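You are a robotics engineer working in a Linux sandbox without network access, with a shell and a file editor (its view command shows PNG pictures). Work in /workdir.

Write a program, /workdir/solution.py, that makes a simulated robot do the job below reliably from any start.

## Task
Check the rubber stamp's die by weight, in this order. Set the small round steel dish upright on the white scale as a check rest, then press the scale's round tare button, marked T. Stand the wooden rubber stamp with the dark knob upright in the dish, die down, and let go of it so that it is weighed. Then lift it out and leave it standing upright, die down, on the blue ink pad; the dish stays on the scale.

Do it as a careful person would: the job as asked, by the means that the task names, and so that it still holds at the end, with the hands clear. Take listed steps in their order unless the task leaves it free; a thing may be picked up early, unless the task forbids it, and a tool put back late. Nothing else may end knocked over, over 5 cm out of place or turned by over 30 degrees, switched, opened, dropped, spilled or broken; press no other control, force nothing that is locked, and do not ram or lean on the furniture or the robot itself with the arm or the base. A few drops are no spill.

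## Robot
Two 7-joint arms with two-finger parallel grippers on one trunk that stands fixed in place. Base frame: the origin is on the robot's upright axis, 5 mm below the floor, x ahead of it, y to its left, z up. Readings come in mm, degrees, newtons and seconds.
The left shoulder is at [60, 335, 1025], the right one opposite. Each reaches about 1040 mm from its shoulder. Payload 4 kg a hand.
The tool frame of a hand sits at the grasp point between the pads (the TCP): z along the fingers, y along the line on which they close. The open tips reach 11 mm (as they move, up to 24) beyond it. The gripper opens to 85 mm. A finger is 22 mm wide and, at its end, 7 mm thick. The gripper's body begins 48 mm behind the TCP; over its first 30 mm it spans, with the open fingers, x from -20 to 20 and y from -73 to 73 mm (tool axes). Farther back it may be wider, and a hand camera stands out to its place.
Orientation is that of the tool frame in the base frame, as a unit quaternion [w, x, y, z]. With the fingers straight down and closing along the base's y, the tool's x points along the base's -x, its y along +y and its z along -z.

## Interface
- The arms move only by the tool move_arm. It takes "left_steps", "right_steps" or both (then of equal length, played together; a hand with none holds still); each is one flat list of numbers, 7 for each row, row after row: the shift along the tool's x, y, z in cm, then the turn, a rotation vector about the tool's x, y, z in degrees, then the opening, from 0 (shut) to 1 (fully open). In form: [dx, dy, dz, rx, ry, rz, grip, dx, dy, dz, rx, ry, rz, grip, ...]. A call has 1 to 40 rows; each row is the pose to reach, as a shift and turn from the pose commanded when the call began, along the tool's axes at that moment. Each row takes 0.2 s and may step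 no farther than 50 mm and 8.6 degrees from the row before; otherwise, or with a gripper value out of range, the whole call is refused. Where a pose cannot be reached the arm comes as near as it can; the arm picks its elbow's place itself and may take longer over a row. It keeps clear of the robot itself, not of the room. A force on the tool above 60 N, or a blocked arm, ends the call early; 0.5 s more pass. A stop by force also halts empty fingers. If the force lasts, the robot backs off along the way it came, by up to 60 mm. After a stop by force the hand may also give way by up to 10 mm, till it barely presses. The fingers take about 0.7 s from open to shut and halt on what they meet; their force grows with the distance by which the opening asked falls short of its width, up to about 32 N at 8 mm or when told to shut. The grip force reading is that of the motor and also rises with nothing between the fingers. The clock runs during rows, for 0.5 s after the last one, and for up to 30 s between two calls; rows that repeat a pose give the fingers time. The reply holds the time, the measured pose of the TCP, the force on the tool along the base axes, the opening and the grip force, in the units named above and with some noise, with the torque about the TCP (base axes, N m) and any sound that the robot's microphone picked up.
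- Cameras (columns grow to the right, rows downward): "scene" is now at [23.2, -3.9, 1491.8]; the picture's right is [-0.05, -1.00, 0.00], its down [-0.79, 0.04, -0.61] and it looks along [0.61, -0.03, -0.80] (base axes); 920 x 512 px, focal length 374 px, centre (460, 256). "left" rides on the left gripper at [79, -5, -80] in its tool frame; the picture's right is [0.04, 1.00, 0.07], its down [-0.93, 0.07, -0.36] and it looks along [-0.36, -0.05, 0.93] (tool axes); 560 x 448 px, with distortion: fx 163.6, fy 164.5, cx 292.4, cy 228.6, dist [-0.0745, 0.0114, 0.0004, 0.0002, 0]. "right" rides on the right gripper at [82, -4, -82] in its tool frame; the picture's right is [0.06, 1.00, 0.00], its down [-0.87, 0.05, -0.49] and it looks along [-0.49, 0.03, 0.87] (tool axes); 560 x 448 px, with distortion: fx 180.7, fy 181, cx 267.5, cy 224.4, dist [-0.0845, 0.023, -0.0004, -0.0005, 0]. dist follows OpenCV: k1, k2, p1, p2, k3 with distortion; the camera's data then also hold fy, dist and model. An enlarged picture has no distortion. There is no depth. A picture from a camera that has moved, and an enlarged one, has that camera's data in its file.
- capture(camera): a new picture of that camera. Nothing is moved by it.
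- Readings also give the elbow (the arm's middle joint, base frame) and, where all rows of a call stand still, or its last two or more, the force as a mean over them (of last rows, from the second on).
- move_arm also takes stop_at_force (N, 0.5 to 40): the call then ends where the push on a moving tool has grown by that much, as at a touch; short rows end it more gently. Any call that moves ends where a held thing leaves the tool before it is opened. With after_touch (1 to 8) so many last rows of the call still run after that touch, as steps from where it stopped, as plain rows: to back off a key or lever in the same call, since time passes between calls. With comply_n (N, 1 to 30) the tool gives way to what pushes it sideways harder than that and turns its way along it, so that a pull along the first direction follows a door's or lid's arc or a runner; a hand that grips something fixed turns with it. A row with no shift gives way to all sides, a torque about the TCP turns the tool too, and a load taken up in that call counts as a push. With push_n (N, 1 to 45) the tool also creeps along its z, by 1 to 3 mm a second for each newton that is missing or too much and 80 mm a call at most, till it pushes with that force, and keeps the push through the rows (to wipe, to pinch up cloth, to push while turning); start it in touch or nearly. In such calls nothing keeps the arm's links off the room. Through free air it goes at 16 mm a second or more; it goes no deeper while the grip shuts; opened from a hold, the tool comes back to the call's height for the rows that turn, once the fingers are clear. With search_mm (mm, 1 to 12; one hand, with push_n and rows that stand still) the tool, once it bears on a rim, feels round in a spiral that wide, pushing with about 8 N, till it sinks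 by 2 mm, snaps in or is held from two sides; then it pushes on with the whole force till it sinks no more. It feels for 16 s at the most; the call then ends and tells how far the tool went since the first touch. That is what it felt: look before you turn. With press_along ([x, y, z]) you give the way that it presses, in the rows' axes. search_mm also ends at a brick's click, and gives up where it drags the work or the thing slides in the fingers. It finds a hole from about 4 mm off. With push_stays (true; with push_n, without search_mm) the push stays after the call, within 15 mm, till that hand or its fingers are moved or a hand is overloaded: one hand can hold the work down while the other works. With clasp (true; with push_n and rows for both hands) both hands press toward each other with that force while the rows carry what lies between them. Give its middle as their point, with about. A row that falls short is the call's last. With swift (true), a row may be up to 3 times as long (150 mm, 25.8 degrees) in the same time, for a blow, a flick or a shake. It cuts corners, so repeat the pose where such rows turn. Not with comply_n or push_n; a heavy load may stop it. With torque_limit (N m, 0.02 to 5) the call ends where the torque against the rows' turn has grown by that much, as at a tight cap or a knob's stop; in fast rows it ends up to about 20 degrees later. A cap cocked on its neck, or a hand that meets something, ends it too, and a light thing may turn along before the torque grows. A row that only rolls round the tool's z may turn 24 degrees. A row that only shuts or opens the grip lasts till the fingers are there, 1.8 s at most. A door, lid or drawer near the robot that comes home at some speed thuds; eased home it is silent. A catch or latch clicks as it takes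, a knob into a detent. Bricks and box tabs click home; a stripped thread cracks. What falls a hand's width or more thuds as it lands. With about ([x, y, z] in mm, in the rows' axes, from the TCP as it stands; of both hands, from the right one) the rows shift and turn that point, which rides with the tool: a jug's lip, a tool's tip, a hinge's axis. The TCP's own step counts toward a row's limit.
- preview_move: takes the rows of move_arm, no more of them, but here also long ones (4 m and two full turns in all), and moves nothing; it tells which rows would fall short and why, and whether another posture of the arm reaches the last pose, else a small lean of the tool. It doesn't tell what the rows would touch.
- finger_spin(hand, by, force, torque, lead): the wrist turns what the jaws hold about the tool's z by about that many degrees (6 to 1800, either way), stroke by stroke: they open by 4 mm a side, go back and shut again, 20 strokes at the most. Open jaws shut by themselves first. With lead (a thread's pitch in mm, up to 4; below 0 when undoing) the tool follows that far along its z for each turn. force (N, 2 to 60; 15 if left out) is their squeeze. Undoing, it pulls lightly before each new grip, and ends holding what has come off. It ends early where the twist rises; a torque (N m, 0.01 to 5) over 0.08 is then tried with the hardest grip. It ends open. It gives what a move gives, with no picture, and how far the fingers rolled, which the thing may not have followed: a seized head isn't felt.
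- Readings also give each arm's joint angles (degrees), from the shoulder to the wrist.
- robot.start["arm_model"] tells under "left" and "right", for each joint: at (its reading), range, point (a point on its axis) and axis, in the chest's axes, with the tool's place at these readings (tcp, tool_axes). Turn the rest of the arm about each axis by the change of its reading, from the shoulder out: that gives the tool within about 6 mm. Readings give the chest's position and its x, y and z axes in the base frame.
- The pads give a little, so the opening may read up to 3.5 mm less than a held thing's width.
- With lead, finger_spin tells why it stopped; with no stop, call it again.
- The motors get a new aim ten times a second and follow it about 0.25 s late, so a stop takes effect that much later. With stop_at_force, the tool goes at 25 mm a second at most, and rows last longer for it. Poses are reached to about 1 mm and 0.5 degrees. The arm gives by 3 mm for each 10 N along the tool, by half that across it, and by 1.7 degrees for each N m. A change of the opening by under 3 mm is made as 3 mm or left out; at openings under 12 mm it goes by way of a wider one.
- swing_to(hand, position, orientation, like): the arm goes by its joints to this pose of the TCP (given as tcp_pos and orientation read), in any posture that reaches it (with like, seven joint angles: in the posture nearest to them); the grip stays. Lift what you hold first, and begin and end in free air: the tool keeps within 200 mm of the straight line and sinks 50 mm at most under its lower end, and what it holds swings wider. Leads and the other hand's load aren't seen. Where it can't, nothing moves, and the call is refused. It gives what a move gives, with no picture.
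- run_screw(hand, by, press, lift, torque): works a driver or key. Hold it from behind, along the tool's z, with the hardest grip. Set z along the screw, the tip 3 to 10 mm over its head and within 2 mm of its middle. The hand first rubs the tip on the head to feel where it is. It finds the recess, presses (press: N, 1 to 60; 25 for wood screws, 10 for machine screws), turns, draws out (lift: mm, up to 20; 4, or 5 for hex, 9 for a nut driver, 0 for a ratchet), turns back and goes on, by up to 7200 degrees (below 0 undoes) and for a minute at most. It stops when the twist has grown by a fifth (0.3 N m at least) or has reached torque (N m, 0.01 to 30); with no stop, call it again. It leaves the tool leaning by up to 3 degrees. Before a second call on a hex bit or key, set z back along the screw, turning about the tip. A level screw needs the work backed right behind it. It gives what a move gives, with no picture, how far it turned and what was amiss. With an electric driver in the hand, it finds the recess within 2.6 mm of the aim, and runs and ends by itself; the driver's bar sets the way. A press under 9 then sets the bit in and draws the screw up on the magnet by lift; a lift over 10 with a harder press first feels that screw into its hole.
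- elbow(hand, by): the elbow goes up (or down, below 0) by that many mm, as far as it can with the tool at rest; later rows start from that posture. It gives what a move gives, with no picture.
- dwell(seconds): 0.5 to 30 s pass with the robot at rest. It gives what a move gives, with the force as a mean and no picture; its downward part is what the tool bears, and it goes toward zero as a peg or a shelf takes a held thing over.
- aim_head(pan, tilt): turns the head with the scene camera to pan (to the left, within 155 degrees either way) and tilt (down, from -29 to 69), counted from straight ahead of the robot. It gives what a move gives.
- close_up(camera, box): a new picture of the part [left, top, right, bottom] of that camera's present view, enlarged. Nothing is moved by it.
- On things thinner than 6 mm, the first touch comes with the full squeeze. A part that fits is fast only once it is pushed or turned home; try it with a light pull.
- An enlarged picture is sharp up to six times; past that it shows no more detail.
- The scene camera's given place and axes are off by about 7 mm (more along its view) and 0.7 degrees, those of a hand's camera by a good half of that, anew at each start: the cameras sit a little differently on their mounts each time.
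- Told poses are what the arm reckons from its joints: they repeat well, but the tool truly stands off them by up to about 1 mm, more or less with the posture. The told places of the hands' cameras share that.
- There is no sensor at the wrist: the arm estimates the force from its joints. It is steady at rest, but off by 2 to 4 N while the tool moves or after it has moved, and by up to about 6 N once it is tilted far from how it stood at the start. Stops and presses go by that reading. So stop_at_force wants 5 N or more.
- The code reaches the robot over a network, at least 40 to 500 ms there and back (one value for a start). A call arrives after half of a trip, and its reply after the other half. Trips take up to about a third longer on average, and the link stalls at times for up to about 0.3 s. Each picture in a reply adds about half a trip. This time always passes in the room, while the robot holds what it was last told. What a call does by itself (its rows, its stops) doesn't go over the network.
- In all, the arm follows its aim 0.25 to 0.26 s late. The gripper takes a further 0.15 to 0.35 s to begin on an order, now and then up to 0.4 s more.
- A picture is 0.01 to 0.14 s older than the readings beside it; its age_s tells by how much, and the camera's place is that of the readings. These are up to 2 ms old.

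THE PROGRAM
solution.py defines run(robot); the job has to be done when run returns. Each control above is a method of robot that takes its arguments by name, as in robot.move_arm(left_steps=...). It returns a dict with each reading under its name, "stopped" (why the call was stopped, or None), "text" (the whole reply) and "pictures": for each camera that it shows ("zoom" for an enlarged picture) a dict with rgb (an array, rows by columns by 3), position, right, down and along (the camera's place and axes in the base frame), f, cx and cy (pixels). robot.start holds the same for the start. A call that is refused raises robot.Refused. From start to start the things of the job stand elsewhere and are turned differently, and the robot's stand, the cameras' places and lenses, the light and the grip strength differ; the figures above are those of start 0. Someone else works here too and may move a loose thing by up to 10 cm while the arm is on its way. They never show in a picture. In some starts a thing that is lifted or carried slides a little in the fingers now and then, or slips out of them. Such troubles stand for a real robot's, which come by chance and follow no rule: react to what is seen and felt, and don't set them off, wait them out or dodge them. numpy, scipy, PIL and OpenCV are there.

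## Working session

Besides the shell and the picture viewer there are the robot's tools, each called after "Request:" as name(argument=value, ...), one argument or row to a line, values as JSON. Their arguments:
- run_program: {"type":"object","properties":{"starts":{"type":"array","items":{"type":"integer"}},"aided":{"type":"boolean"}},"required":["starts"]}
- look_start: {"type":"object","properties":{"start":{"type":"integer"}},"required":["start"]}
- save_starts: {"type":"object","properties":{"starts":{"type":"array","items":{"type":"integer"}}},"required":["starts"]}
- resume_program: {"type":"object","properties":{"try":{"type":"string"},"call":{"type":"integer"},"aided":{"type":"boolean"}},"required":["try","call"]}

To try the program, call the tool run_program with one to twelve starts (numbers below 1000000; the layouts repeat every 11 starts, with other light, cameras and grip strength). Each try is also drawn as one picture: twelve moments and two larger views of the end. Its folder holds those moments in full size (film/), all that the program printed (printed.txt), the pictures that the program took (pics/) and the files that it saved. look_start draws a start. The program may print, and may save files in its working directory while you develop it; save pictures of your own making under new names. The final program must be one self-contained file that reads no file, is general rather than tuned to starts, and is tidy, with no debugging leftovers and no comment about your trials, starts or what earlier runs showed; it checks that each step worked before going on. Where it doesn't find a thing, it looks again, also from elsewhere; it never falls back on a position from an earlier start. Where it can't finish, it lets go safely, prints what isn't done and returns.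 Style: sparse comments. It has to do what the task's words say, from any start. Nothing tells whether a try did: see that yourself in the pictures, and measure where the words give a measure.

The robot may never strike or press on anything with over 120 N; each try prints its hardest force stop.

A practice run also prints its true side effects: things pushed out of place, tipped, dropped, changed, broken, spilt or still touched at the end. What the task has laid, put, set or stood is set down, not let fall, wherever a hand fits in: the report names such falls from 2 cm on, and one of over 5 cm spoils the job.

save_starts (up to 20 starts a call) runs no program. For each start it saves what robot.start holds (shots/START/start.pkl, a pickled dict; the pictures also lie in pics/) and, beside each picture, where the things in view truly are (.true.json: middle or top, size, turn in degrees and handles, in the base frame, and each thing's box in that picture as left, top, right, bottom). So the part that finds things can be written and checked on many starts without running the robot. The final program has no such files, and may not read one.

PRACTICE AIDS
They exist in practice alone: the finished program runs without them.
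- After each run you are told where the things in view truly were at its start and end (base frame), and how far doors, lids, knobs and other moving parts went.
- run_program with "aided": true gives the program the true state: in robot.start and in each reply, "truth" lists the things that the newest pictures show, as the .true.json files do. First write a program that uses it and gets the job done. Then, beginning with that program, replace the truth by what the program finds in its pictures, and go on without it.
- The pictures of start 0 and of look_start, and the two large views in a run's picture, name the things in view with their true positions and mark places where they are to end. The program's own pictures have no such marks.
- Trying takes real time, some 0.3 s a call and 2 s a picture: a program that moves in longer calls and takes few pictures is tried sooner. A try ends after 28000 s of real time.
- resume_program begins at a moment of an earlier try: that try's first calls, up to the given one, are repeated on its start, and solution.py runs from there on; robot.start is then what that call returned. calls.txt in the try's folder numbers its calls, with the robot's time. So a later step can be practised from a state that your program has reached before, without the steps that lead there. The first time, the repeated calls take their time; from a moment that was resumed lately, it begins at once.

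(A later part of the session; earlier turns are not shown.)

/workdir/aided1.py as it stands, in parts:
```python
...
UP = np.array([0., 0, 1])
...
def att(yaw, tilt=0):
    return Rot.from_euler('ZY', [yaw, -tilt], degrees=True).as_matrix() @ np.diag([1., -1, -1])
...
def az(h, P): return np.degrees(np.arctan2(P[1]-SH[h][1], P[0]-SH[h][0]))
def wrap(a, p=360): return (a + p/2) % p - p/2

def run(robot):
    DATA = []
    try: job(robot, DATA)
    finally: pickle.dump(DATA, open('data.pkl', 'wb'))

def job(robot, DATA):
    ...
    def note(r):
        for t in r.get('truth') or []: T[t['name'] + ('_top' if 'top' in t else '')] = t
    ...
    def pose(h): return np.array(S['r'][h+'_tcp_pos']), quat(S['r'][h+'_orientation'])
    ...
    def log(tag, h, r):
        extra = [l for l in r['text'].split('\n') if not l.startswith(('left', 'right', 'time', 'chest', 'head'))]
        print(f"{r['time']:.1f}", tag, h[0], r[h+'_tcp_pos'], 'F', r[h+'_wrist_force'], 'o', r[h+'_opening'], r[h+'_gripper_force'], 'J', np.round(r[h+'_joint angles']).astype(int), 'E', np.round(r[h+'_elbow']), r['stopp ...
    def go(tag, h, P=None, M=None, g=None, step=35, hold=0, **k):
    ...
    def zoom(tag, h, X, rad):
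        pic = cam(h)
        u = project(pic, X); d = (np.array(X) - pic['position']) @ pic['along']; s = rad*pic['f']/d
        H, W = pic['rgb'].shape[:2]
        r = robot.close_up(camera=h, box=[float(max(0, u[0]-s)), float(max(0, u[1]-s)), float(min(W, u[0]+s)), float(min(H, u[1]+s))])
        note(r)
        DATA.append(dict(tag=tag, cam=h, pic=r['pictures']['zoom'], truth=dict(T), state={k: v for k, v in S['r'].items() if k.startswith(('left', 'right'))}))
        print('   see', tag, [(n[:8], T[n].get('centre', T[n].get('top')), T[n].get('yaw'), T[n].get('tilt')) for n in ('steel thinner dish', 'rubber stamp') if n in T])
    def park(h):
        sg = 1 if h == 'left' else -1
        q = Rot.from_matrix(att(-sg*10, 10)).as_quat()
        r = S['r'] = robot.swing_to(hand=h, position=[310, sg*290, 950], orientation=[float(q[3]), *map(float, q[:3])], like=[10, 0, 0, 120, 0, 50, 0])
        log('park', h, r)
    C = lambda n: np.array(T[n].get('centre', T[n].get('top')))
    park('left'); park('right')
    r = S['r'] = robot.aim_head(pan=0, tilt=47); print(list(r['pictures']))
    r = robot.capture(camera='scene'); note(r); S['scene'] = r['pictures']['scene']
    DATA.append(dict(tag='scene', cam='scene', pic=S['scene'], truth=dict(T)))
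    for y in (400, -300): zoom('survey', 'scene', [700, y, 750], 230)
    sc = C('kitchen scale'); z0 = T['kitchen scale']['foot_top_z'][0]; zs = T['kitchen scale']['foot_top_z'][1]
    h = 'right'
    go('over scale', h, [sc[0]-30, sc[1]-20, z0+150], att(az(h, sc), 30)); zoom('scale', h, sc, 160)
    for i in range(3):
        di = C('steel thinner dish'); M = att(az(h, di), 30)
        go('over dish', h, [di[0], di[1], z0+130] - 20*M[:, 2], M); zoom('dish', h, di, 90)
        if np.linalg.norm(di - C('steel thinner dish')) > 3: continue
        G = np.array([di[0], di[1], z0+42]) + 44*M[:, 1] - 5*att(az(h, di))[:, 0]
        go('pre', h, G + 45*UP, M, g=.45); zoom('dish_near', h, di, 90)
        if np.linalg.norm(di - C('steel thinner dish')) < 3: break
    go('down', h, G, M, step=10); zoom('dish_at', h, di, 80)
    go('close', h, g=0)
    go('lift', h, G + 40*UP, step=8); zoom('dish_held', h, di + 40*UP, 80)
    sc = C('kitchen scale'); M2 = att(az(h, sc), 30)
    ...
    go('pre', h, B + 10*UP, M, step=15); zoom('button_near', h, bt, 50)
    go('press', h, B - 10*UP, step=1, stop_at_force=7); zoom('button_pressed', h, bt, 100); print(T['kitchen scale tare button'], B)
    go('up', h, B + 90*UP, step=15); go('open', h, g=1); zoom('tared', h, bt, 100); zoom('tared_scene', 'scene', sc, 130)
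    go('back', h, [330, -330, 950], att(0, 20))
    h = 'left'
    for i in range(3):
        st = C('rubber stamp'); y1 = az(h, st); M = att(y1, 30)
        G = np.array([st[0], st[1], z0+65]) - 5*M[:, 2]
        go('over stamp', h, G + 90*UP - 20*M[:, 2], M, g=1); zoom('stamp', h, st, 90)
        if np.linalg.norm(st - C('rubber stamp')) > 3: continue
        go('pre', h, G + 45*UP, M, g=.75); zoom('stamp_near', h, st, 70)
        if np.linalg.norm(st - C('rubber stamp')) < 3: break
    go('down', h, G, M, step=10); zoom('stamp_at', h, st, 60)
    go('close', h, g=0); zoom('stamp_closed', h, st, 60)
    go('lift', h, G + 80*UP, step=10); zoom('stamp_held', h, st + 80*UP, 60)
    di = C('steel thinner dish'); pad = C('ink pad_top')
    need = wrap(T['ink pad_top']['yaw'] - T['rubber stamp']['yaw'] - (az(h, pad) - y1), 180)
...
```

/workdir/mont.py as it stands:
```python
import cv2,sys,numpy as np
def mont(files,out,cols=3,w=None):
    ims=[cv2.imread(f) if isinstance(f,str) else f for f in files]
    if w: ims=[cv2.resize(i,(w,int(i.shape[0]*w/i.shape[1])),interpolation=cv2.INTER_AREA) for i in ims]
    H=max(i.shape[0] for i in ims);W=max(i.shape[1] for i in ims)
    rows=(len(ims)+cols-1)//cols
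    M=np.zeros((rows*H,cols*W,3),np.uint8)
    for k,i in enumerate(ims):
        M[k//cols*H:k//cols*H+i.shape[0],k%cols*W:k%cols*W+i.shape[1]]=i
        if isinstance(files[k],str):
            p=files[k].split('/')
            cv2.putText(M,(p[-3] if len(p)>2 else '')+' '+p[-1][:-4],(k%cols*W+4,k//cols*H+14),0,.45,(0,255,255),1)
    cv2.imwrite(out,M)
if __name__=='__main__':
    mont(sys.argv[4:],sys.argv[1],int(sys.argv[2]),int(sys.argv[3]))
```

```bash
cd /workdir; grep -v '   see' runs/004_start0/printed.txt | cut -c1-150 | head -34; ls runs/004_start0
cat > show.py <<'E'
import pickle,sys,cv2,re,numpy as np
from mont import mont
pat=sys.argv[1]; cols=int(sys.argv[2]); w=int(sys.argv[3]); ims=[]
for run in sys.argv[4:]:
    for i,d in enumerate(pickle.load(open(run+'/data.pkl','rb'))):
        if re.fullmatch(pat,d['tag']):
            im=d['pic']['rgb'][:,:,::-1]
            if im.shape[1]>600 and d['tag'] not in('scene','survey'): im=im[:,140:780]
            im=cv2.resize(im,(w,im.shape[0]*w//im.shape[1]),interpolation=cv2.INTER_AREA)
            cv2.putText(im,f"{run.split('start')[-1]} {i} {d['tag']}",(3,12),0,.42,(0,255,255),1); ims.append(im)
mont(ims,'v/a.png',cols)
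E
python3 show.py '.*' 6 300 runs/004_start0
```

```text
7.7 park l [309.8, 290.2, 950.0] F [1.4, 0.3, 0.1] o 85.2 0.1 J [ -3  -7 -10 134  -3  44   5] E [   7.  333. 1442.]  
15.6 park r [310.1, -289.9, 950.5] F [0.3, 1.4, -0.5] o 85.2 0.0 J [ -3  -7 -10 133  -2  44   5] E [   7. -333. 1442.]  
[]
20.5 over scale r [631.7, -146.9, 904.3] F [-0.8, 1.0, 1.1] o 85.2 0.0 J [ 11  31  -9 102  12  18  -9] E [ 275. -294. 1385.]  
23.5 over dish r [636.6, -509.0, 903.0] F [-0.9, 2.7, 1.0] o 85.2 0.2 J [-20  31  -4 102   6  17  -4] E [ 263. -411. 1384.]  
25.5 pre r [629.5, -551.5, 841.8] F [0.2, 2.3, 1.0] o 38.0 0.1 J [-28  39  -7 103   7   9   1] E [ 289. -457. 1354.]  
27.1 over dish r [667.2, -467.4, 902.5] F [0.2, 0.8, 0.4] o 38.0 0.0 J [-15  33  -3  98   6  19  -5] E [ 282. -394. 1377.]  
28.6 pre r [663.3, -510.2, 841.6] F [-0.8, 1.8, 1.3] o 38.0 0.1 J [-23  40  -7  99   6  11   1] E [ 308. -442. 1346.]  
30.4 down r [662.4, -511.4, 796.3] F [0.9, 0.9, 1.5] o 38.0 0.1 J [-22  45  -6 100   7   5   1] E [ 333. -448. 1322.]  
32.0 close r [662.9, -511.3, 796.8] F [1.0, 0.7, 2.6] o 6.8 31.1 J [-23  45  -6 100   7   5   1] E [ 333. -450. 1322.]  
33.9 lift r [662.5, -510.3, 837.6] F [0.4, 0.7, -1.1] o 6.4 30.9 J [-23  41  -7  99   6  10   1] E [ 310. -441. 1344.]  
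37.9 carry r [671.1, -168.6, 835.3] F [-0.3, 1.9, -0.2] o 6.4 31.0 J [ 9 41 -7 99  8 11 -2] E [ 334. -292. 1342.]  
39.4 low r [671.4, -168.0, 820.9] F [-0.2, 0.8, 0.7] o 6.4 31.3 J [ 9 43 -7 99  9  9 -1] E [ 342. -292. 1334.]  
41.9 touch r [671.0, -168.4, 815.5] F [-0.9, 0.5, 2.2] o 6.4 31.4 J [ 8 43 -8 99  9  8 -1] E [ 347. -295. 1331.] stopped in row 10 (right hand): the f
43.2 open r [670.6, -168.7, 815.9] F [-1.5, 1.8, 1.0] o 34.0 0.0 J [  9  43  -7 100   9   7  -1] E [ 345. -291. 1332.]  
45.0 up r [670.4, -168.4, 885.8] F [-0.9, 1.1, -0.4] o 34.0 0.1 J [ 7 36 -9 97  8 17  0] E [ 307. -304. 1365.]  
46.8 over button r [575.3, -179.4, 891.8] F [1.2, 1.0, -0.1] o 85.2 0.1 J [ 11  29  -7 104   7  28  -5] E [ 259. -298. 1394.]  
48.6 pre r [575.5, -180.9, 861.4] F [-0.4, 1.2, 0.5] o 0.0 25.1 J [ 12  32  -5 106   8  22  -6] E [ 275. -288. 1384.]  
50.1 pre r [575.3, -179.3, 811.8] F [-0.2, 1.3, 0.6] o 0.0 25.8 J [ 13  37  -4 108   8  15  -7] E [ 308. -278. 1361.]  
54.3 press r [574.8, -179.4, 801.9] F [-0.1, 1.4, 3.3] o 0.0 22.3 J [ 13  38  -4 108   8  14  -7] E [ 315. -276. 1356.] stopped in row 17 (right hand)
{'name': 'kitchen scale tare button', 'centre': [575.0, -180.0, 774.0], 'handles': [[575.0, -180.0, 775.0]], 'moves': 'slides', 'axis': [0.0, 0.0, -1.
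56.3 up r [574.7, -180.1, 890.4] F [0.3, 0.4, 0.6] o 0.0 25.6 J [ 11  29  -7 104   7  28  -5] E [ 259. -297. 1394.]  
58.2 open r [574.9, -180.0, 890.5] F [0.2, 0.5, 0.6] o 85.2 0.1 J [ 11  29  -7 104   7  28  -5] E [ 259. -297. 1394.]  
61.2 back r [329.1, -329.4, 949.4] F [0.7, 2.3, -0.3] o 85.2 0.1 J [  0 -11   0 140   1  31  -1] E [ -22. -336. 1437.]  
64.4 over stamp l [562.0, 113.1, 931.8] F [2.0, 0.1, 0.7] o 85.2 0.0 J [ 14  23 -11 110  14  18 -12] E [ 221.  294. 1412.]  
66.9 pre l [572.5, 107.9, 869.4] F [0.3, 1.0, 1.0] o 64.4 0.1 J [ 20  31  -5 112  17   8 -16] E [ 263.  262. 1387.]  
68.7 down l [571.4, 107.2, 824.3] F [0.5, 0.0, 0.2] o 64.4 0.1 J [ 22  36  -1 114  17   0 -16] E [ 292.  243. 1365.]  
70.6 close l [571.7, 107.4, 824.8] F [0.5, -0.2, 0.6] o 27.6 31.5 J [ 22  36  -1 114  17   0 -16] E [ 291.  243. 1365.]  
73.0 lift l [571.6, 108.1, 904.3] F [1.4, 1.6, -0.3] o 27.6 32.0 J [ 16  27 -10 110  16  14 -13] E [ 245.  283. 1400.]  
76.3 carry l [659.7, -126.7, 902.7] F [-0.5, 1.7, 0.1] o 27.6 31.6 J [ 18  54 -32  62  18  41  17] E [ 385.  231. 1273.]  
78.8 low l [659.2, -125.5, 853.4] F [0.6, 0.2, -0.9] o 27.6 31.8 J [ 18  58 -32  65  21  36  16] E [ 399.  229. 1252.]  
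81.7 touch l [659.7, -125.8, 846.9] F [0.3, -0.6, 0.5] o 27.6 31.5 J [ 18  58 -32  65  21  35  16] E [ 401.  228. 1249.] stopped in row 12 (left hand)
[ 659.74312049 -125.83892298  845.33012702]
83.2 open l [658.8, -125.7, 847.0] F [0.9, -0.5, -0.5] o 64.0 0.0 J [ 18  58 -32  65  21  35  16] E [ 401.  228. 1250.]  
calls.txt
data.pkl
film
film.png
pics
printed.txt
solution.py
```

View /workdir/v/a.png

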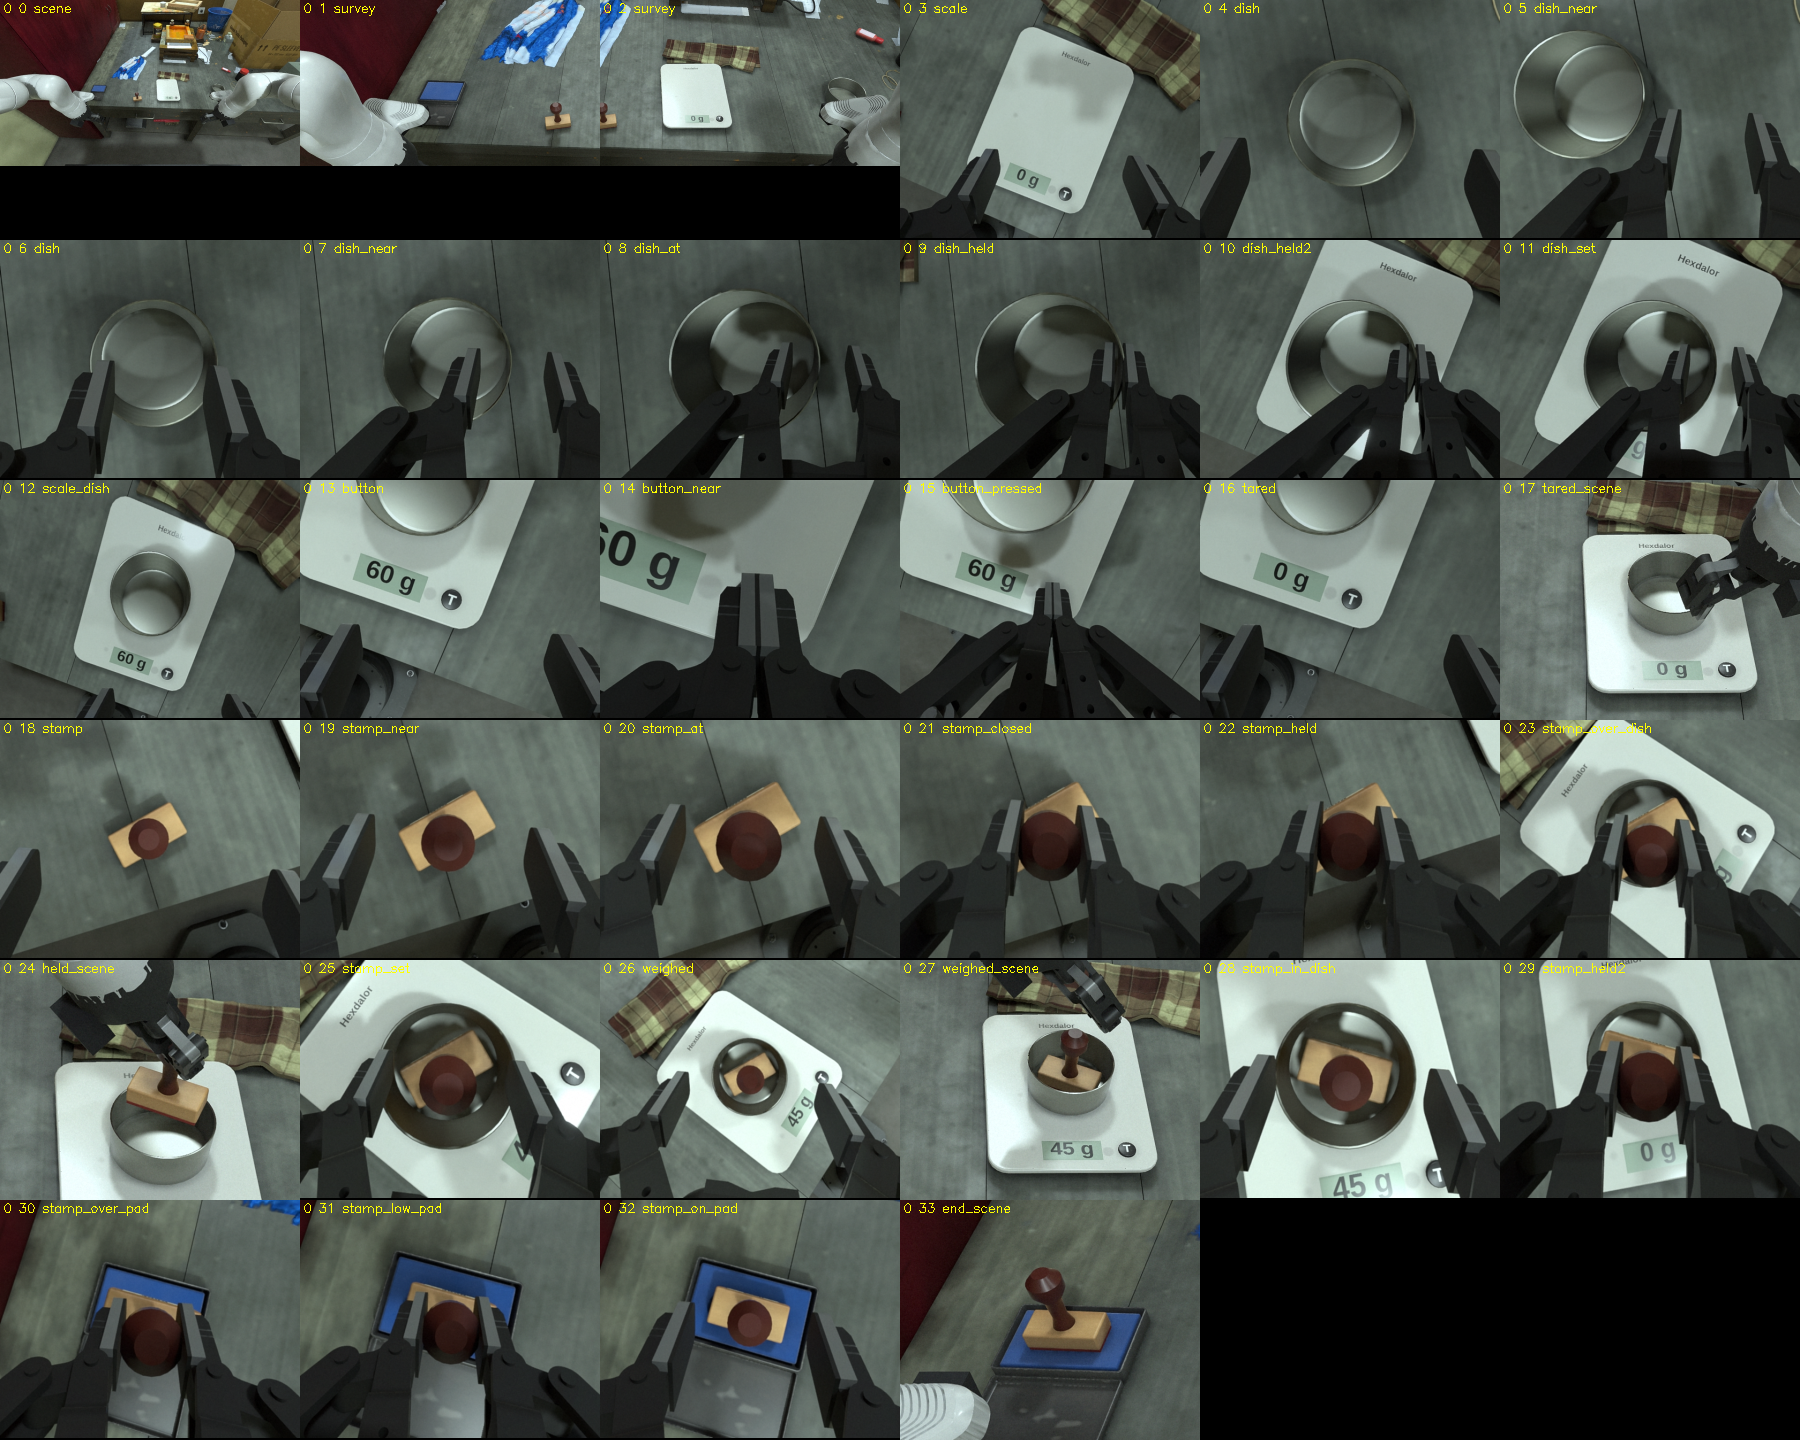

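```bash
cd /workdir; python3 - <<'E'
s=open('solution.py').read()
s=s.replace("def run(robot):\n    DATA = []","_F = []\ndef print(*a):\n    if not _F: _F.append(open('log.txt', 'w'))\n    _F[0].write(' '.join(map(str, a)) + '\\n'); _F[0].flush()\ndef run(robot):\n    DATA = []")
s=s.replace("position=[310, sg*290, 950]","position=[260, sg*300, 920]")
s=s.replace("""r['stopped'] or '', extra or '')""","""(r['stopped'] or '')[:90], [e for e in extra if e != r['stopped']] or '')
        note(r)
        if r[h+'_gripper_force'] > 10:
            t = T['rubber stamp' if h == 'left' else 'steel thinner dish']; P, M = pose(h)
            print('      in hand', np.round(M.T @ (t['centre'] - P), 1), round(wrap(t['yaw'] - np.degrees(np.arctan2(M[1, 0], M[0, 0])))), t['tilt'], t['centre'])""")
s=s.replace("""    go('over scale', h, [sc[0]-30, sc[1]-20, z0+150], att(az(h, sc), 30)); zoom('scale', h, sc, 160)""",
"""    go('over scale', h, np.array([sc[0], sc[1], z0+130]) - 90*att(az(h, sc))[:, 0], att(az(h, sc), 25)); zoom('scale', h, sc, 170)""")
s=s.replace("go('over dish', h, [di[0], di[1], z0+130] - 20*M[:, 2], M); zoom('dish', h, di, 90)","go('over dish', h, [di[0], di[1], z0+110] - 60*att(az(h, di))[:, 0], M, g=1); zoom('dish', h, di, 160)")
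s=s.replace("go('over stamp', h, G + 90*UP - 20*M[:, 2], M, g=1); zoom('stamp', h, st, 90)","go('over stamp', h, G + 80*UP - 70*att(y1)[:, 0], M, g=1); zoom('stamp', h, st, 150)")
open('solution.py','w').write(s)
E
cp solution.py aided1.py
```

```text
(no output)
```

Request:
run_program(
  starts=[1,2,3,4,5,6,7,8,9,10],
  aided=true,
)

```text
start 1: the program ran to its end; ended at 114 s after 73 calls; force stops 0; side effects: none; picture: runs/005_start1/film.png
truly, at the start (base frame, mm): steel thinner dish middle [742.0, -510.0, 777.0], turned -11.0 degrees; kitchen scale middle [638.0, -187.0, 766.0], turned 76.0 degrees; rubber stamp middle [686.0, -25.0, 796.0], turned 15.0 degrees; ink pad top [635.0, 206.0, 771.0], turned -123.0 degrees; ink pad middle [665.0, 186.0, 765.0], turned -123.0 degrees
truly, at the end (base frame, mm): steel thinner dish middle [640.0, -189.0, 795.0], turned 17.0 degrees; kitchen scale middle [638.0, -187.0, 766.0], turned 76.0 degrees; kitchen scale tare button middle [735.0, -155.0, 776.0], slid to -0.0 (shut 0.0, open 2.0); rubber stamp middle [637.0, 206.0, 810.0], turned 57.0 degrees; ink pad top [635.0, 206.0, 771.0], turned -123.0 degrees; ink pad middle [665.0, 186.0, 765.0], turned -123.0 degrees
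truly, parts that move: kitchen scale tare button slides from 0 (shut) to 2 (open) mm: -0 at the start, -0 to 1.3 on the way, -0 at the end; left bench drawer slides from 0 (shut) to 320 (open) mm: 0 at the start, 0 to 0 on the way, 0 at the end

start 2: the program ran to its end; ended at 107 s after 73 calls; force stops 0; side effects: none; picture: runs/005_start2/film.png
truly, at the start (base frame, mm): steel thinner dish middle [789.0, -289.0, 762.0], turned 119.0 degrees; kitchen scale middle [692.0, -49.0, 750.0], turned -90.0 degrees; kitchen scale tare button middle [605.0, -103.0, 761.0], slid to -0.0 (shut 0.0, open 2.0); rubber stamp middle [676.0, 266.0, 780.0], turned 46.0 degrees; ink pad top [749.0, 600.0, 755.0], turned 84.0 degrees
truly, at the end (base frame, mm): steel thinner dish middle [693.0, -51.0, 780.0], turned 139.0 degrees; kitchen scale middle [692.0, -49.0, 750.0], turned -90.0 degrees; kitchen scale tare button middle [605.0, -103.0, 761.0], slid to -0.0 (shut 0.0, open 2.0); rubber stamp middle [751.0, 599.0, 795.0], turned 84.0 degrees; ink pad top [749.0, 600.0, 756.0], turned 84.0 degrees
truly, parts that move: kitchen scale tare button slides from 0 (shut) to 2 (open) mm: -0 at the start, -0 to -0 on the way, -0 at the end; left bench drawer slides from 0 (shut) to 320 (open) mm: 0 at the start, 0 to 0 on the way, 0 at the end

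start 3: the program ran to its end; ended at 117 s after 73 calls; force stops 0; side effects: none; picture: runs/005_start3/film.png
truly, at the start (base frame, mm): steel thinner dish middle [805.0, -356.0, 778.0], turned -37.0 degrees; kitchen scale middle [655.0, -26.0, 767.0], turned 27.0 degrees; kitchen scale tare button middle [742.0, -78.0, 777.0], slid to -0.0 (shut 0.0, open 2.0); rubber stamp middle [608.0, 406.0, 797.0], turned -137.0 degrees; ink pad top [674.0, 569.0, 772.0], turned 76.0 degrees; ink pad middle [639.0, 577.0, 766.0], turned 76.0 degrees
truly, at the end (base frame, mm): steel thinner dish middle [658.0, -27.0, 796.0], turned -12.0 degrees; kitchen scale middle [655.0, -26.0, 767.0], turned 27.0 degrees; kitchen scale tare button middle [742.0, -78.0, 777.0], slid to -0.0 (shut 0.0, open 2.0); rubber stamp middle [675.0, 569.0, 811.0], turned -108.0 degrees; ink pad top [674.0, 569.0, 772.0], turned 76.0 degrees
truly, parts that move: kitchen scale tare button slides from 0 (shut) to 2 (open) mm: -0 at the start, -0 to 0.6 on the way, -0 at the end; left bench drawer slides from 0 (shut) to 320 (open) mm: 0 at the start, 0 to 0 on the way, 0 at the end

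start 4: the program ran to its end; ended at 114 s after 73 calls; force stops 0; side effects: none; picture: runs/005_start4/film.png
truly, at the start (base frame, mm): steel thinner dish middle [821.0, -362.0, 777.0], turned 0.0 degrees; kitchen scale middle [708.0, -26.0, 766.0], turned 159.0 degrees; kitchen scale tare button middle [688.0, 74.0, 776.0], slid to -0.0 (shut 0.0, open 2.0); rubber stamp middle [641.0, 209.0, 796.0], turned 25.0 degrees; ink pad top [602.0, 269.0, 771.0], turned 21.0 degrees; ink pad middle [589.0, 303.0, 765.0], turned 21.0 degrees; wooden ink paddle middle [704.0, -935.0, 872.0], turned -83.0 degrees; paddle tin middle [675.0, -939.0, 812.0], turned -83.0 degrees; left bench drawer middle [671.0, 115.0, 603.0], slid to 0.0 (shut 0.0, open 320.0)
truly, at the end (base frame, mm): steel thinner dish middle [713.0, -28.0, 795.0], turned 24.0 degrees; kitchen scale middle [708.0, -26.0, 766.0], turned 159.0 degrees; kitchen scale tare button middle [688.0, 74.0, 776.0], slid to -0.0 (shut 0.0, open 2.0); rubber stamp middle [603.0, 269.0, 810.0], turned 20.0 degrees; ink pad top [603.0, 269.0, 771.0], turned 21.0 degrees; ink pad middle [590.0, 302.0, 765.0], turned 21.0 degrees
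truly, parts that move: kitchen scale tare button slides from 0 (shut) to 2 (open) mm: -0 at the start, -0 to -0 on the way, -0 at the end; left bench drawer slides from 0 (shut) to 320 (open) mm: 0 at the start, 0 to 0 on the way, 0 at the end

start 5: the program ran to its end; ended at 105 s after 73 calls; force stops 0; side effects: none; picture: runs/005_start5/film.png
truly, at the start (base frame, mm): steel thinner dish middle [720.0, -408.0, 768.0], turned 27.0 degrees; kitchen scale middle [794.0, -10.0, 757.0], turned -66.0 degrees; kitchen scale tare button middle [738.0, -94.0, 767.0], slid to -0.0 (shut 0.0, open 2.0); rubber stamp middle [631.0, 233.0, 786.0], turned -122.0 degrees; ink pad top [651.0, 435.0, 761.0], turned 125.0 degrees; ink pad middle [622.0, 414.0, 756.0], turned 125.0 degrees
truly, at the end (base frame, mm): steel thinner dish middle [796.0, -13.0, 786.0], turned 58.0 degrees; kitchen scale middle [794.0, -10.0, 757.0], turned -66.0 degrees; kitchen scale tare button middle [738.0, -94.0, 767.0], slid to -0.0 (shut 0.0, open 2.0); rubber stamp middle [651.0, 434.0, 801.0], turned -54.0 degrees; ink pad top [651.0, 435.0, 762.0], turned 125.0 degrees; ink pad middle [622.0, 414.0, 756.0], turned 125.0 degrees
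truly, parts that move: kitchen scale tare button slides from 0 (shut) to 2 (open) mm: -0 at the start, -0 to -0 on the way, -0 at the end; left bench drawer slides from 0 (shut) to 320 (open) mm: 0 at the start, 0 to 0 on the way, 0 at the end

start 6: the program ran to its end; ended at 123 s after 73 calls; force stops 0; side effects: none; picture: runs/005_start6/film.png
truly, at the start (base frame, mm): steel thinner dish middle [760.0, -346.0, 766.0], turned 7.0 degrees; kitchen scale middle [776.0, 24.0, 756.0], turned -154.0 degrees; kitchen scale tare button middle [689.0, 77.0, 765.0], slid to -0.0 (shut 0.0, open 2.0); rubber stamp middle [749.0, 305.0, 785.0], turned -132.0 degrees; ink pad top [668.0, 354.0, 760.0], turned 65.0 degrees; ink pad middle [635.0, 369.0, 754.0], turned 65.0 degrees; wooden ink paddle middle [668.0, -895.0, 861.0], turned -88.0 degrees; paddle tin middle [640.0, -896.0, 801.0], turned -88.0 degrees; cardboard disc middle [766.0, -724.0, 748.0], turned -88.0 degrees; rubber band middle [775.0, -647.0, 748.0]
truly, at the end (base frame, mm): steel thinner dish middle [778.0, 21.0, 785.0], turned 36.0 degrees; kitchen scale middle [776.0, 23.0, 756.0], turned -154.0 degrees; kitchen scale tare button middle [689.0, 77.0, 765.0], slid to -0.0 (shut 0.0, open 2.0); rubber stamp middle [669.0, 355.0, 799.0], turned -115.0 degrees; ink pad top [668.0, 354.0, 760.0], turned 65.0 degrees; ink pad middle [635.0, 369.0, 754.0], turned 65.0 degrees
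truly, parts that move: kitchen scale tare button slides from 0 (shut) to 2 (open) mm: -0 at the start, -0 to 1.3 on the way, -0 at the end; left bench drawer slides from 0 (shut) to 320 (open) mm: 0 at the start, 0 to 0 on the way, 0 at the end

start 7: the program ran to its end; ended at 96 s after 73 calls; force stops 0; side effects: none; picture: runs/005_start7/film.png
truly, at the start (base frame, mm): steel thinner dish middle [703.0, -302.0, 761.0], turned -21.0 degrees; kitchen scale middle [671.0, -62.0, 750.0], turned -6.0 degrees; kitchen scale tare button middle [716.0, -154.0, 760.0], slid to -0.0 (shut 0.0, open 2.0); rubber stamp middle [661.0, 163.0, 780.0], turned 78.0 degrees; ink pad top [742.0, 371.0, 755.0], turned 120.0 degrees; ink pad middle [710.0, 353.0, 749.0], turned 120.0 degrees
truly, at the end (base frame, mm): steel thinner dish middle [674.0, -65.0, 779.0], turned 0.0 degrees; kitchen scale middle [671.0, -62.0, 750.0], turned -6.0 degrees; kitchen scale tare button middle [716.0, -154.0, 760.0], slid to -0.0 (shut 0.0, open 2.0); rubber stamp middle [744.0, 371.0, 794.0], turned 120.0 degrees; ink pad top [742.0, 371.0, 755.0], turned 120.0 degrees; ink pad middle [710.0, 353.0, 749.0], turned 120.0 degrees
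truly, parts that move: kitchen scale tare button slides from 0 (shut) to 2 (open) mm: -0 at the start, -0 to -0 on the way, -0 at the end; left bench drawer slides from 0 (shut) to 320 (open) mm: 0 at the start, 0 to 0 on the way, 0 at the end

start 8: the program ran to its end; ended at 130 s after 75 calls; force stops 0; side effects: none; picture: runs/005_start8/film.png
truly, at the start (base frame, mm): steel thinner dish middle [628.0, -378.0, 779.0], turned 77.0 degrees; kitchen scale middle [665.0, -16.0, 768.0], turned -85.0 degrees; kitchen scale tare button middle [584.0, -78.0, 778.0], slid to -0.0 (shut 0.0, open 2.0); rubber stamp middle [733.0, 264.0, 798.0], turned 120.0 degrees; ink pad top [615.0, 398.0, 773.0], turned -103.0 degrees; ink pad middle [650.0, 390.0, 767.0], turned -103.0 degrees; checked cloth middle [858.0, -163.0, 761.0], its own corners [[814.0, -33.0, 761.0], [814.0, -301.0, 761.0], [789.0, -275.0, 763.0], [836.0, -19.0, 762.0]], 50% lying open
truly, at the end (base frame, mm): steel thinner dish middle [668.0, -18.0, 797.0], turned 117.0 degrees; kitchen scale middle [665.0, -16.0, 768.0], turned -85.0 degrees; kitchen scale tare button middle [584.0, -78.0, 778.0], slid to -0.0 (shut 0.0, open 2.0); rubber stamp middle [616.0, 399.0, 812.0], turned 78.0 degrees; ink pad top [615.0, 398.0, 773.0], turned -103.0 degrees; ink pad middle [650.0, 390.0, 767.0], turned -103.0 degrees
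truly, parts that move: kitchen scale tare button slides from 0 (shut) to 2 (open) mm: -0 at the start, -0 to 1 on the way, -0 at the end; left bench drawer slides from 0 (shut) to 320 (open) mm: 0 at the start, 0 to 0 on the way, 0 at the end

start 9: the program ran to its end; ended at 107 s after 73 calls; force stops 0; side effects: none; picture: runs/005_start9/film.png
truly, at the start (base frame, mm): steel thinner dish middle [696.0, -451.0, 778.0], turned 139.0 degrees; kitchen scale middle [654.0, -106.0, 767.0], turned -93.0 degrees; kitchen scale tare button middle [565.0, -156.0, 777.0], slid to -0.0 (shut 0.0, open 2.0); rubber stamp middle [677.0, 78.0, 797.0], turned 136.0 degrees; ink pad top [611.0, 255.0, 772.0], turned 9.0 degrees; ink pad middle [605.0, 291.0, 766.0], turned 9.0 degrees
truly, at the end (base frame, mm): steel thinner dish middle [656.0, -109.0, 796.0], turned 170.0 degrees; kitchen scale middle [654.0, -106.0, 767.0], turned -93.0 degrees; kitchen scale tare button middle [565.0, -156.0, 777.0], slid to -0.0 (shut 0.0, open 2.0); rubber stamp middle [611.0, 255.0, 811.0], turned -170.0 degrees; ink pad top [611.0, 255.0, 772.0], turned 9.0 degrees; ink pad middle [605.0, 291.0, 766.0], turned 9.0 degrees
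truly, parts that move: kitchen scale tare button slides from 0 (shut) to 2 (open) mm: -0 at the start, -0 to 0.7 on the way, -0 at the end; left bench drawer slides from 0 (shut) to 320 (open) mm: 0 at the start, 0 to 0 on the way, 0 at the end

start 10: the program ran to its end; ended at 111 s after 77 calls; force stops 0; side effects: stamp tipped; picture: runs/005_start10/film.png
truly, at the start (base frame, mm): steel thinner dish middle [697.0, -225.0, 776.0], turned -170.0 degrees; kitchen scale middle [681.0, -25.0, 765.0], turned -25.0 degrees; kitchen scale tare button middle [695.0, -126.0, 775.0], slid to -0.0 (shut 0.0, open 2.0); rubber stamp middle [727.0, 234.0, 795.0], turned -112.0 degrees; ink pad top [614.0, 465.0, 770.0], turned 176.0 degrees
truly, at the end (base frame, mm): steel thinner dish middle [682.0, -28.0, 794.0], turned -144.0 degrees; kitchen scale middle [681.0, -25.0, 765.0], turned -25.0 degrees; rubber stamp middle [645.0, 281.0, 771.0], turned -108.0 degrees; ink pad top [614.0, 465.0, 770.0], turned 176.0 degrees; ink pad middle [611.0, 430.0, 764.0], turned 176.0 degrees
truly, parts that move: kitchen scale tare button slides from 0 (shut) to 2 (open) mm: -0 at the start, -0 to 1.5 on the way, -0 at the end; left bench drawer slides from 0 (shut) to 320 (open) mm: 0 at the start, 0 to 0 on the way, 0 at the end
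```

```bash
cd /workdir; for s in 1 2 3 4 5 6 7 8 9 10; do echo == $s; grep -B1 'in hand' runs/005_start$s/log.txt | grep -A1 -E ' (close|lift|carry|low|touch) ' | grep -v '^--' | paste - - | sed -E 's/^[0-9.]+ ([a-z]+) (.) .* o ([0-9.]+) ([0-9.]+) J.*in hand \[ *([^]]*)\] (-?[0-9]+) ([0-9]+).*/\1\2 \3 \5 y\6 t\7/' | tr -s ' ' | grep -v low | tr '\n' ';'; echo; done; grep -v -E '   see|in hand' runs/005_start10/log.txt | tail -22 | sed -E 's/J \[[^]]*\] E \[[^]]*\]//' | cut -c1-260
```

```text
== 1
closer 6.3 -5.8 -40.7 22.5 y3 t0;liftr 6.3 -6.9 -40.9 22.5 y3 t1;carryr 6.3 -6.9 -40.1 23. y2 t1;touchr 6.3 -6.6 -40.9 23.1 y3 t1;closel 27.3 -12.8 0.3 28.3 y45 t0;liftl 27.3 -12.7 -0.4 28.2 y45 t0;carryl 27.3 -12.8 0.1 28.1 y45 t0;touchl 27.3 -13.2 -0.1 27.8 y45 t0;closel 27.6 -11.7 0. 27.7 y70 t0;liftl 27.6 -11.9 0.3 27.9 y70 t0;carryl 27.6 -11.9 0.6 28.4 y70 t0;touchl 27.6 -11.9 0. 28. y70 t0;
== 2
closer 6.5 -5.8 -42.4 21.5 y115 t0;liftr 6.5 -6.4 -42.4 22.2 y115 t1;carryr 6.5 -6.7 -42. 23.2 y115 t2;touchr 6.5 -5.6 -42.3 21.8 y115 t0;closel 27.6 -11.8 0.5 27.3 y52 t0;liftl 27.6 -11.6 0.7 27.5 y52 t0;carryl 27.6 -11.6 0.6 27.9 y53 t1;touchl 27.6 -11.9 0.7 27.2 y53 t0;closel 27.3 -11.6 1.1 26.9 y64 t0;liftl 27.3 -11.9 1. 27. y64 t0;carryl 27.3 -12.4 1.5 26.9 y64 t0;touchl 27.3 -12. 1.1 26.9 y64 t0;
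== 3
closer 6.4 -5.7 -40.9 22.9 y-37 t1;carryr 6.4 -5.9 -39.9 24.1 y-38 t2;touchr 6.4 -6.4 -40.7 24.8 y-37 t1;closel 27.5 -13.2 -0.2 27.9 y-144 t0;liftl 27.5 -13.2 -0.1 27.5 y-144 t0;carryl 27.5 -13.6 0.6 26.5 y-149 t1;touchl 27.5 -13.5 0.3 27.6 y-149 t0;closel 27.5 -12.7 0.4 28.6 y-130 t0;liftl 27.5 -13. 0.9 28.3 y-130 t0;carryl 27.5 -13.1 0.3 28. y-130 t0;touchl 27.3 -13.8 0.3 29.7 y-134 t0;
== 4
closer 6.5 -7. -40.6 22.1 y2 t0;liftr 5.6 -7.8 -39.9 24.3 y1 t2;carryr 5.3 -6.2 -40.6 26.3 y1 t6;touchr 5.3 -6.1 -40.7 25.1 y1 t6;closel 27.6 -12.6 0. 28.2 y37 t0;liftl 27.6 -12.1 -0.4 28.6 y37 t0;carryl 27.6 -13.5 -0.7 28.5 y38 t0;touchl 27.6 -12.4 -0.5 28.3 y38 t0;closel 27.3 -12.9 -0.2 26.9 y28 t0;liftl 27.3 -13.5 -0. 27.8 y28 t0;carryl 27.3 -13.1 0.2 27.2 y28 t0;touchl 27.3 -15.6 0.1 30.5 y27 t0;
== 5
closer 6.3 -6.5 -41.7 20.6 y35 t1;liftr 6.3 -6.8 -40.8 21.5 y34 t1;carryr 5.9 -6.2 -40.8 22.9 y34 t5;touchr 5.9 -5.5 -41.6 22.6 y34 t4;closel 27.8 -12.6 -0.2 27.5 y-112 t1;liftl 27.8 -12.5 -0.5 27.5 y-112 t0;carryl 27.8 -12.3 -0.1 28.1 y-112 t1;touchl 27.8 -12.7 0.2 28.1 y-112 t0;closel 27.4 -14. 0.2 27.9 y-65 t0;liftl 27.4 -14.1 -0.1 28.4 y-64 t0;carryl 27.4 -16.9 -0.7 31.9 y-63 t0;touchl 27.4 -16.3 0.2 32.2 y-63 t0;
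== 6
closer 6.4 -7.2 -41.3 21.2 y10 t1;liftr 6.4 -7.5 -41.3 22.5 y10 t2;carryr 6.4 -7.6 -40.8 22.1 y10 t1;touchr 6.4 -7.7 -41.2 21.8 y11 t0;closel 27.6 -12.9 -1. 28.2 y-130 t0;liftl 27.6 -12.2 -0.9 28. y-130 t0;carryl 27.6 -12.7 -0.5 27.9 y-130 t1;touchl 27.6 -12.8 -1.2 27.7 y-130 t0;closel 27.1 -12.5 -1.4 28.3 y-116 t0;liftl 27.1 -12. -1. 28.4 y-116 t0;carryl 27.1 -12.5 -0.7 28.9 y-117 t0;touchl 27.1 -13. -1.3 28.6 y-117 t0;
== 7
closer 6.0 -6.7 -40.7 23.1 y-24 t0;liftr 6.0 -6.6 -40. 23.4 y-24 t1;carryr 6.0 -6.5 -39.9 22.6 y-24 t1;touchr 6.0 -5.8 -40.4 23.2 y-24 t0;closel 27.6 -13.3 0.6 27.4 y94 t0;liftl 27.6 -12.5 0.1 27.6 y94 t0;carryl 27.6 -12.9 0.1 27.5 y94 t0;touchl 27.6 -12.3 0.4 27.9 y94 t0;closel 27.3 -12.1 0.2 27.3 y117 t0;liftl 27.3 -14.2 0.3 32.4 y117 t2;carryl 27.3 -14.7 0.1 33.3 y116 t2;touchl 27.3 -14.3 0.1 32.7 y117 t2;
== 8
closer 6.4 -6.9 -41. 22.8 y89 t1;liftr 6.4 -6.5 -40.8 23.3 y89 t1;carryr 6.4 -7.1 -41. 23. y89 t2;touchr 6.4 -7.1 -40.8 23. y89 t1;closel 27.7 -13.2 -0.4 27.7 y126 t0;liftl 27.7 -12.7 0.1 27.8 y126 t0;carryl 27.7 -14. 0. 28. y126 t1;touchl 27.7 -13.6 0.2 28.1 y126 t1;closel 27.7 -12.3 0.2 27.9 y71 t0;liftl 27.7 -12.3 0.2 28.1 y71 t0;carryl 27.7 -12.4 -0.4 28.4 y72 t0;touchl 27.7 -12. -0.7 28.1 y71 t0;
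== 9
closer 6.8 -6.3 -41.1 22.4 y149 t1;liftr 6.8 -6.8 -40.8 22.3 y149 t1;carryr 6.4 -6.5 -40.7 22.8 y149 t2;touchr 6.4 -6.7 -40.7 23.2 y149 t1;closel 27.5 -13.2 -0.1 27.1 y159 t0;liftl 27.5 -12.7 -0.1 27.2 y159 t1;carryl 27.5 -13.2 0.3 26.8 y159 t0;touchl 27.5 -13.5 -0.2 27. y158 t0;closel 27.5 -12.6 0.2 28.4 y-163 t0;liftl 27.5 -13.1 0.4 27.6 y-163 t0;carryl 27.5 -13.3 0.4 28.3 y-162 t0;touchl 27.5 -13.3 -0.1 28.1 y-162 t0;
== 10
closer 6.4 -7. -40.4 22. y-170 t0;liftr 6.4 -6.3 -40.9 22.1 y-170 t2;carryr 6.4 -7.5 -40.1 22.6 y-171 t2;touchr 6.4 -6.8 -40.1 22.5 y-170 t0;closel 27.7 -12.5 0.2 28.7 y-103 t0;liftl 0.0 -122.1 -51.3 82.7 y-100 t88;carryl 0.0 -29. -317.5 140.2 y-118 t91;touchl 0.0 4.5 -319.4 76.1 y-117 t91;closel 0.0 -15.9 26.9 37.2 y-37 t90;liftl 0.0 -33.2 25.4 72.2 y-37 t91;carryl 0.0 -128.9 170.7 77.6 y-142 t91;touchl 0.0 -94.2 170.2 13.1 y-142 t91;
61.4 over stamp l [656.1, 245.1, 904.4] F [0.1, -0.2, 0.0] o 85.1 0.1   
62.9 pre l [724.6, 234.5, 870.5] F [-0.3, -0.4, 1.0] o 64.4 0.0   
64.8 down l [723.3, 234.6, 825.9] F [-0.4, 0.2, 0.8] o 64.4 0.1   
66.8 close l [723.5, 234.6, 826.1] F [-0.4, 0.4, 1.0] o 27.7 63.3   
69.4 lift l [724.7, 234.2, 905.6] F [0.0, 0.2, -0.6] o 0.0 39.4  stopped in row 8 (left hand): the held thing left the tool; the commanded pose is now the  
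72.8 carry l [679.5, -28.2, 905.2] F [0.3, -0.4, 1.5] o 0.0 45.4   
75.3 low l [679.5, -29.1, 853.5] F [0.0, -0.1, 0.7] o 0.0 45.3   
79.5 touch l [679.4, -28.7, 836.0] F [-0.6, -0.4, 1.6] o 0.0 45.3   
[679.53597777 -28.42260439 846.33012702]
81.1 open l [679.4, -28.5, 836.9] F [-0.1, -0.5, 1.3] o 64.1 0.0   
83.2 up l [679.2, -28.1, 916.1] F [-0.2, -0.5, -0.2] o 85.1 0.2   
87.4 pre l [667.5, 294.3, 845.9] F [-0.4, -0.7, 1.8] o 64.1 0.1   
89.2 down l [669.6, 295.1, 806.0] F [-2.3, 0.1, 8.4] o 64.4 1.4   
91.0 close l [671.2, 294.8, 811.4] F [-1.2, 1.6, 17.3] o 0.0 50.2   
92.7 lift l [666.3, 296.6, 850.1] F [0.1, 0.2, 1.7] o 0.0 51.1   
97.3 carry l [611.2, 463.1, 903.2] F [-1.1, -0.3, -0.4] o 0.0 49.9   
100.2 low l [612.6, 463.9, 847.7] F [-0.2, -0.5, -0.1] o 0.0 50.8   
104.9 touch l [612.1, 463.9, 830.0] F [-0.3, 1.2, -0.3] o 0.0 50.3   
[611.92089238 463.61172355 839.33012702]
106.5 open l [612.0, 463.9, 829.9] F [-0.2, 1.0, -0.2] o 51.2 0.0   
108.3 up l [611.4, 463.7, 908.8] F [-1.0, -1.1, -0.4] o 51.2 0.2   
111.2 back l [328.4, 302.0, 949.8] F [-0.5, -0.5, -1.1] o 51.2 0.1   
```

```bash
cd /workdir; python3 show.py 'scale|dish|tared|stamp|weighed' 7 265 runs/005_start{1,2,3,4,5,6,7,8,9,10}
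```

```text
(no output)
```

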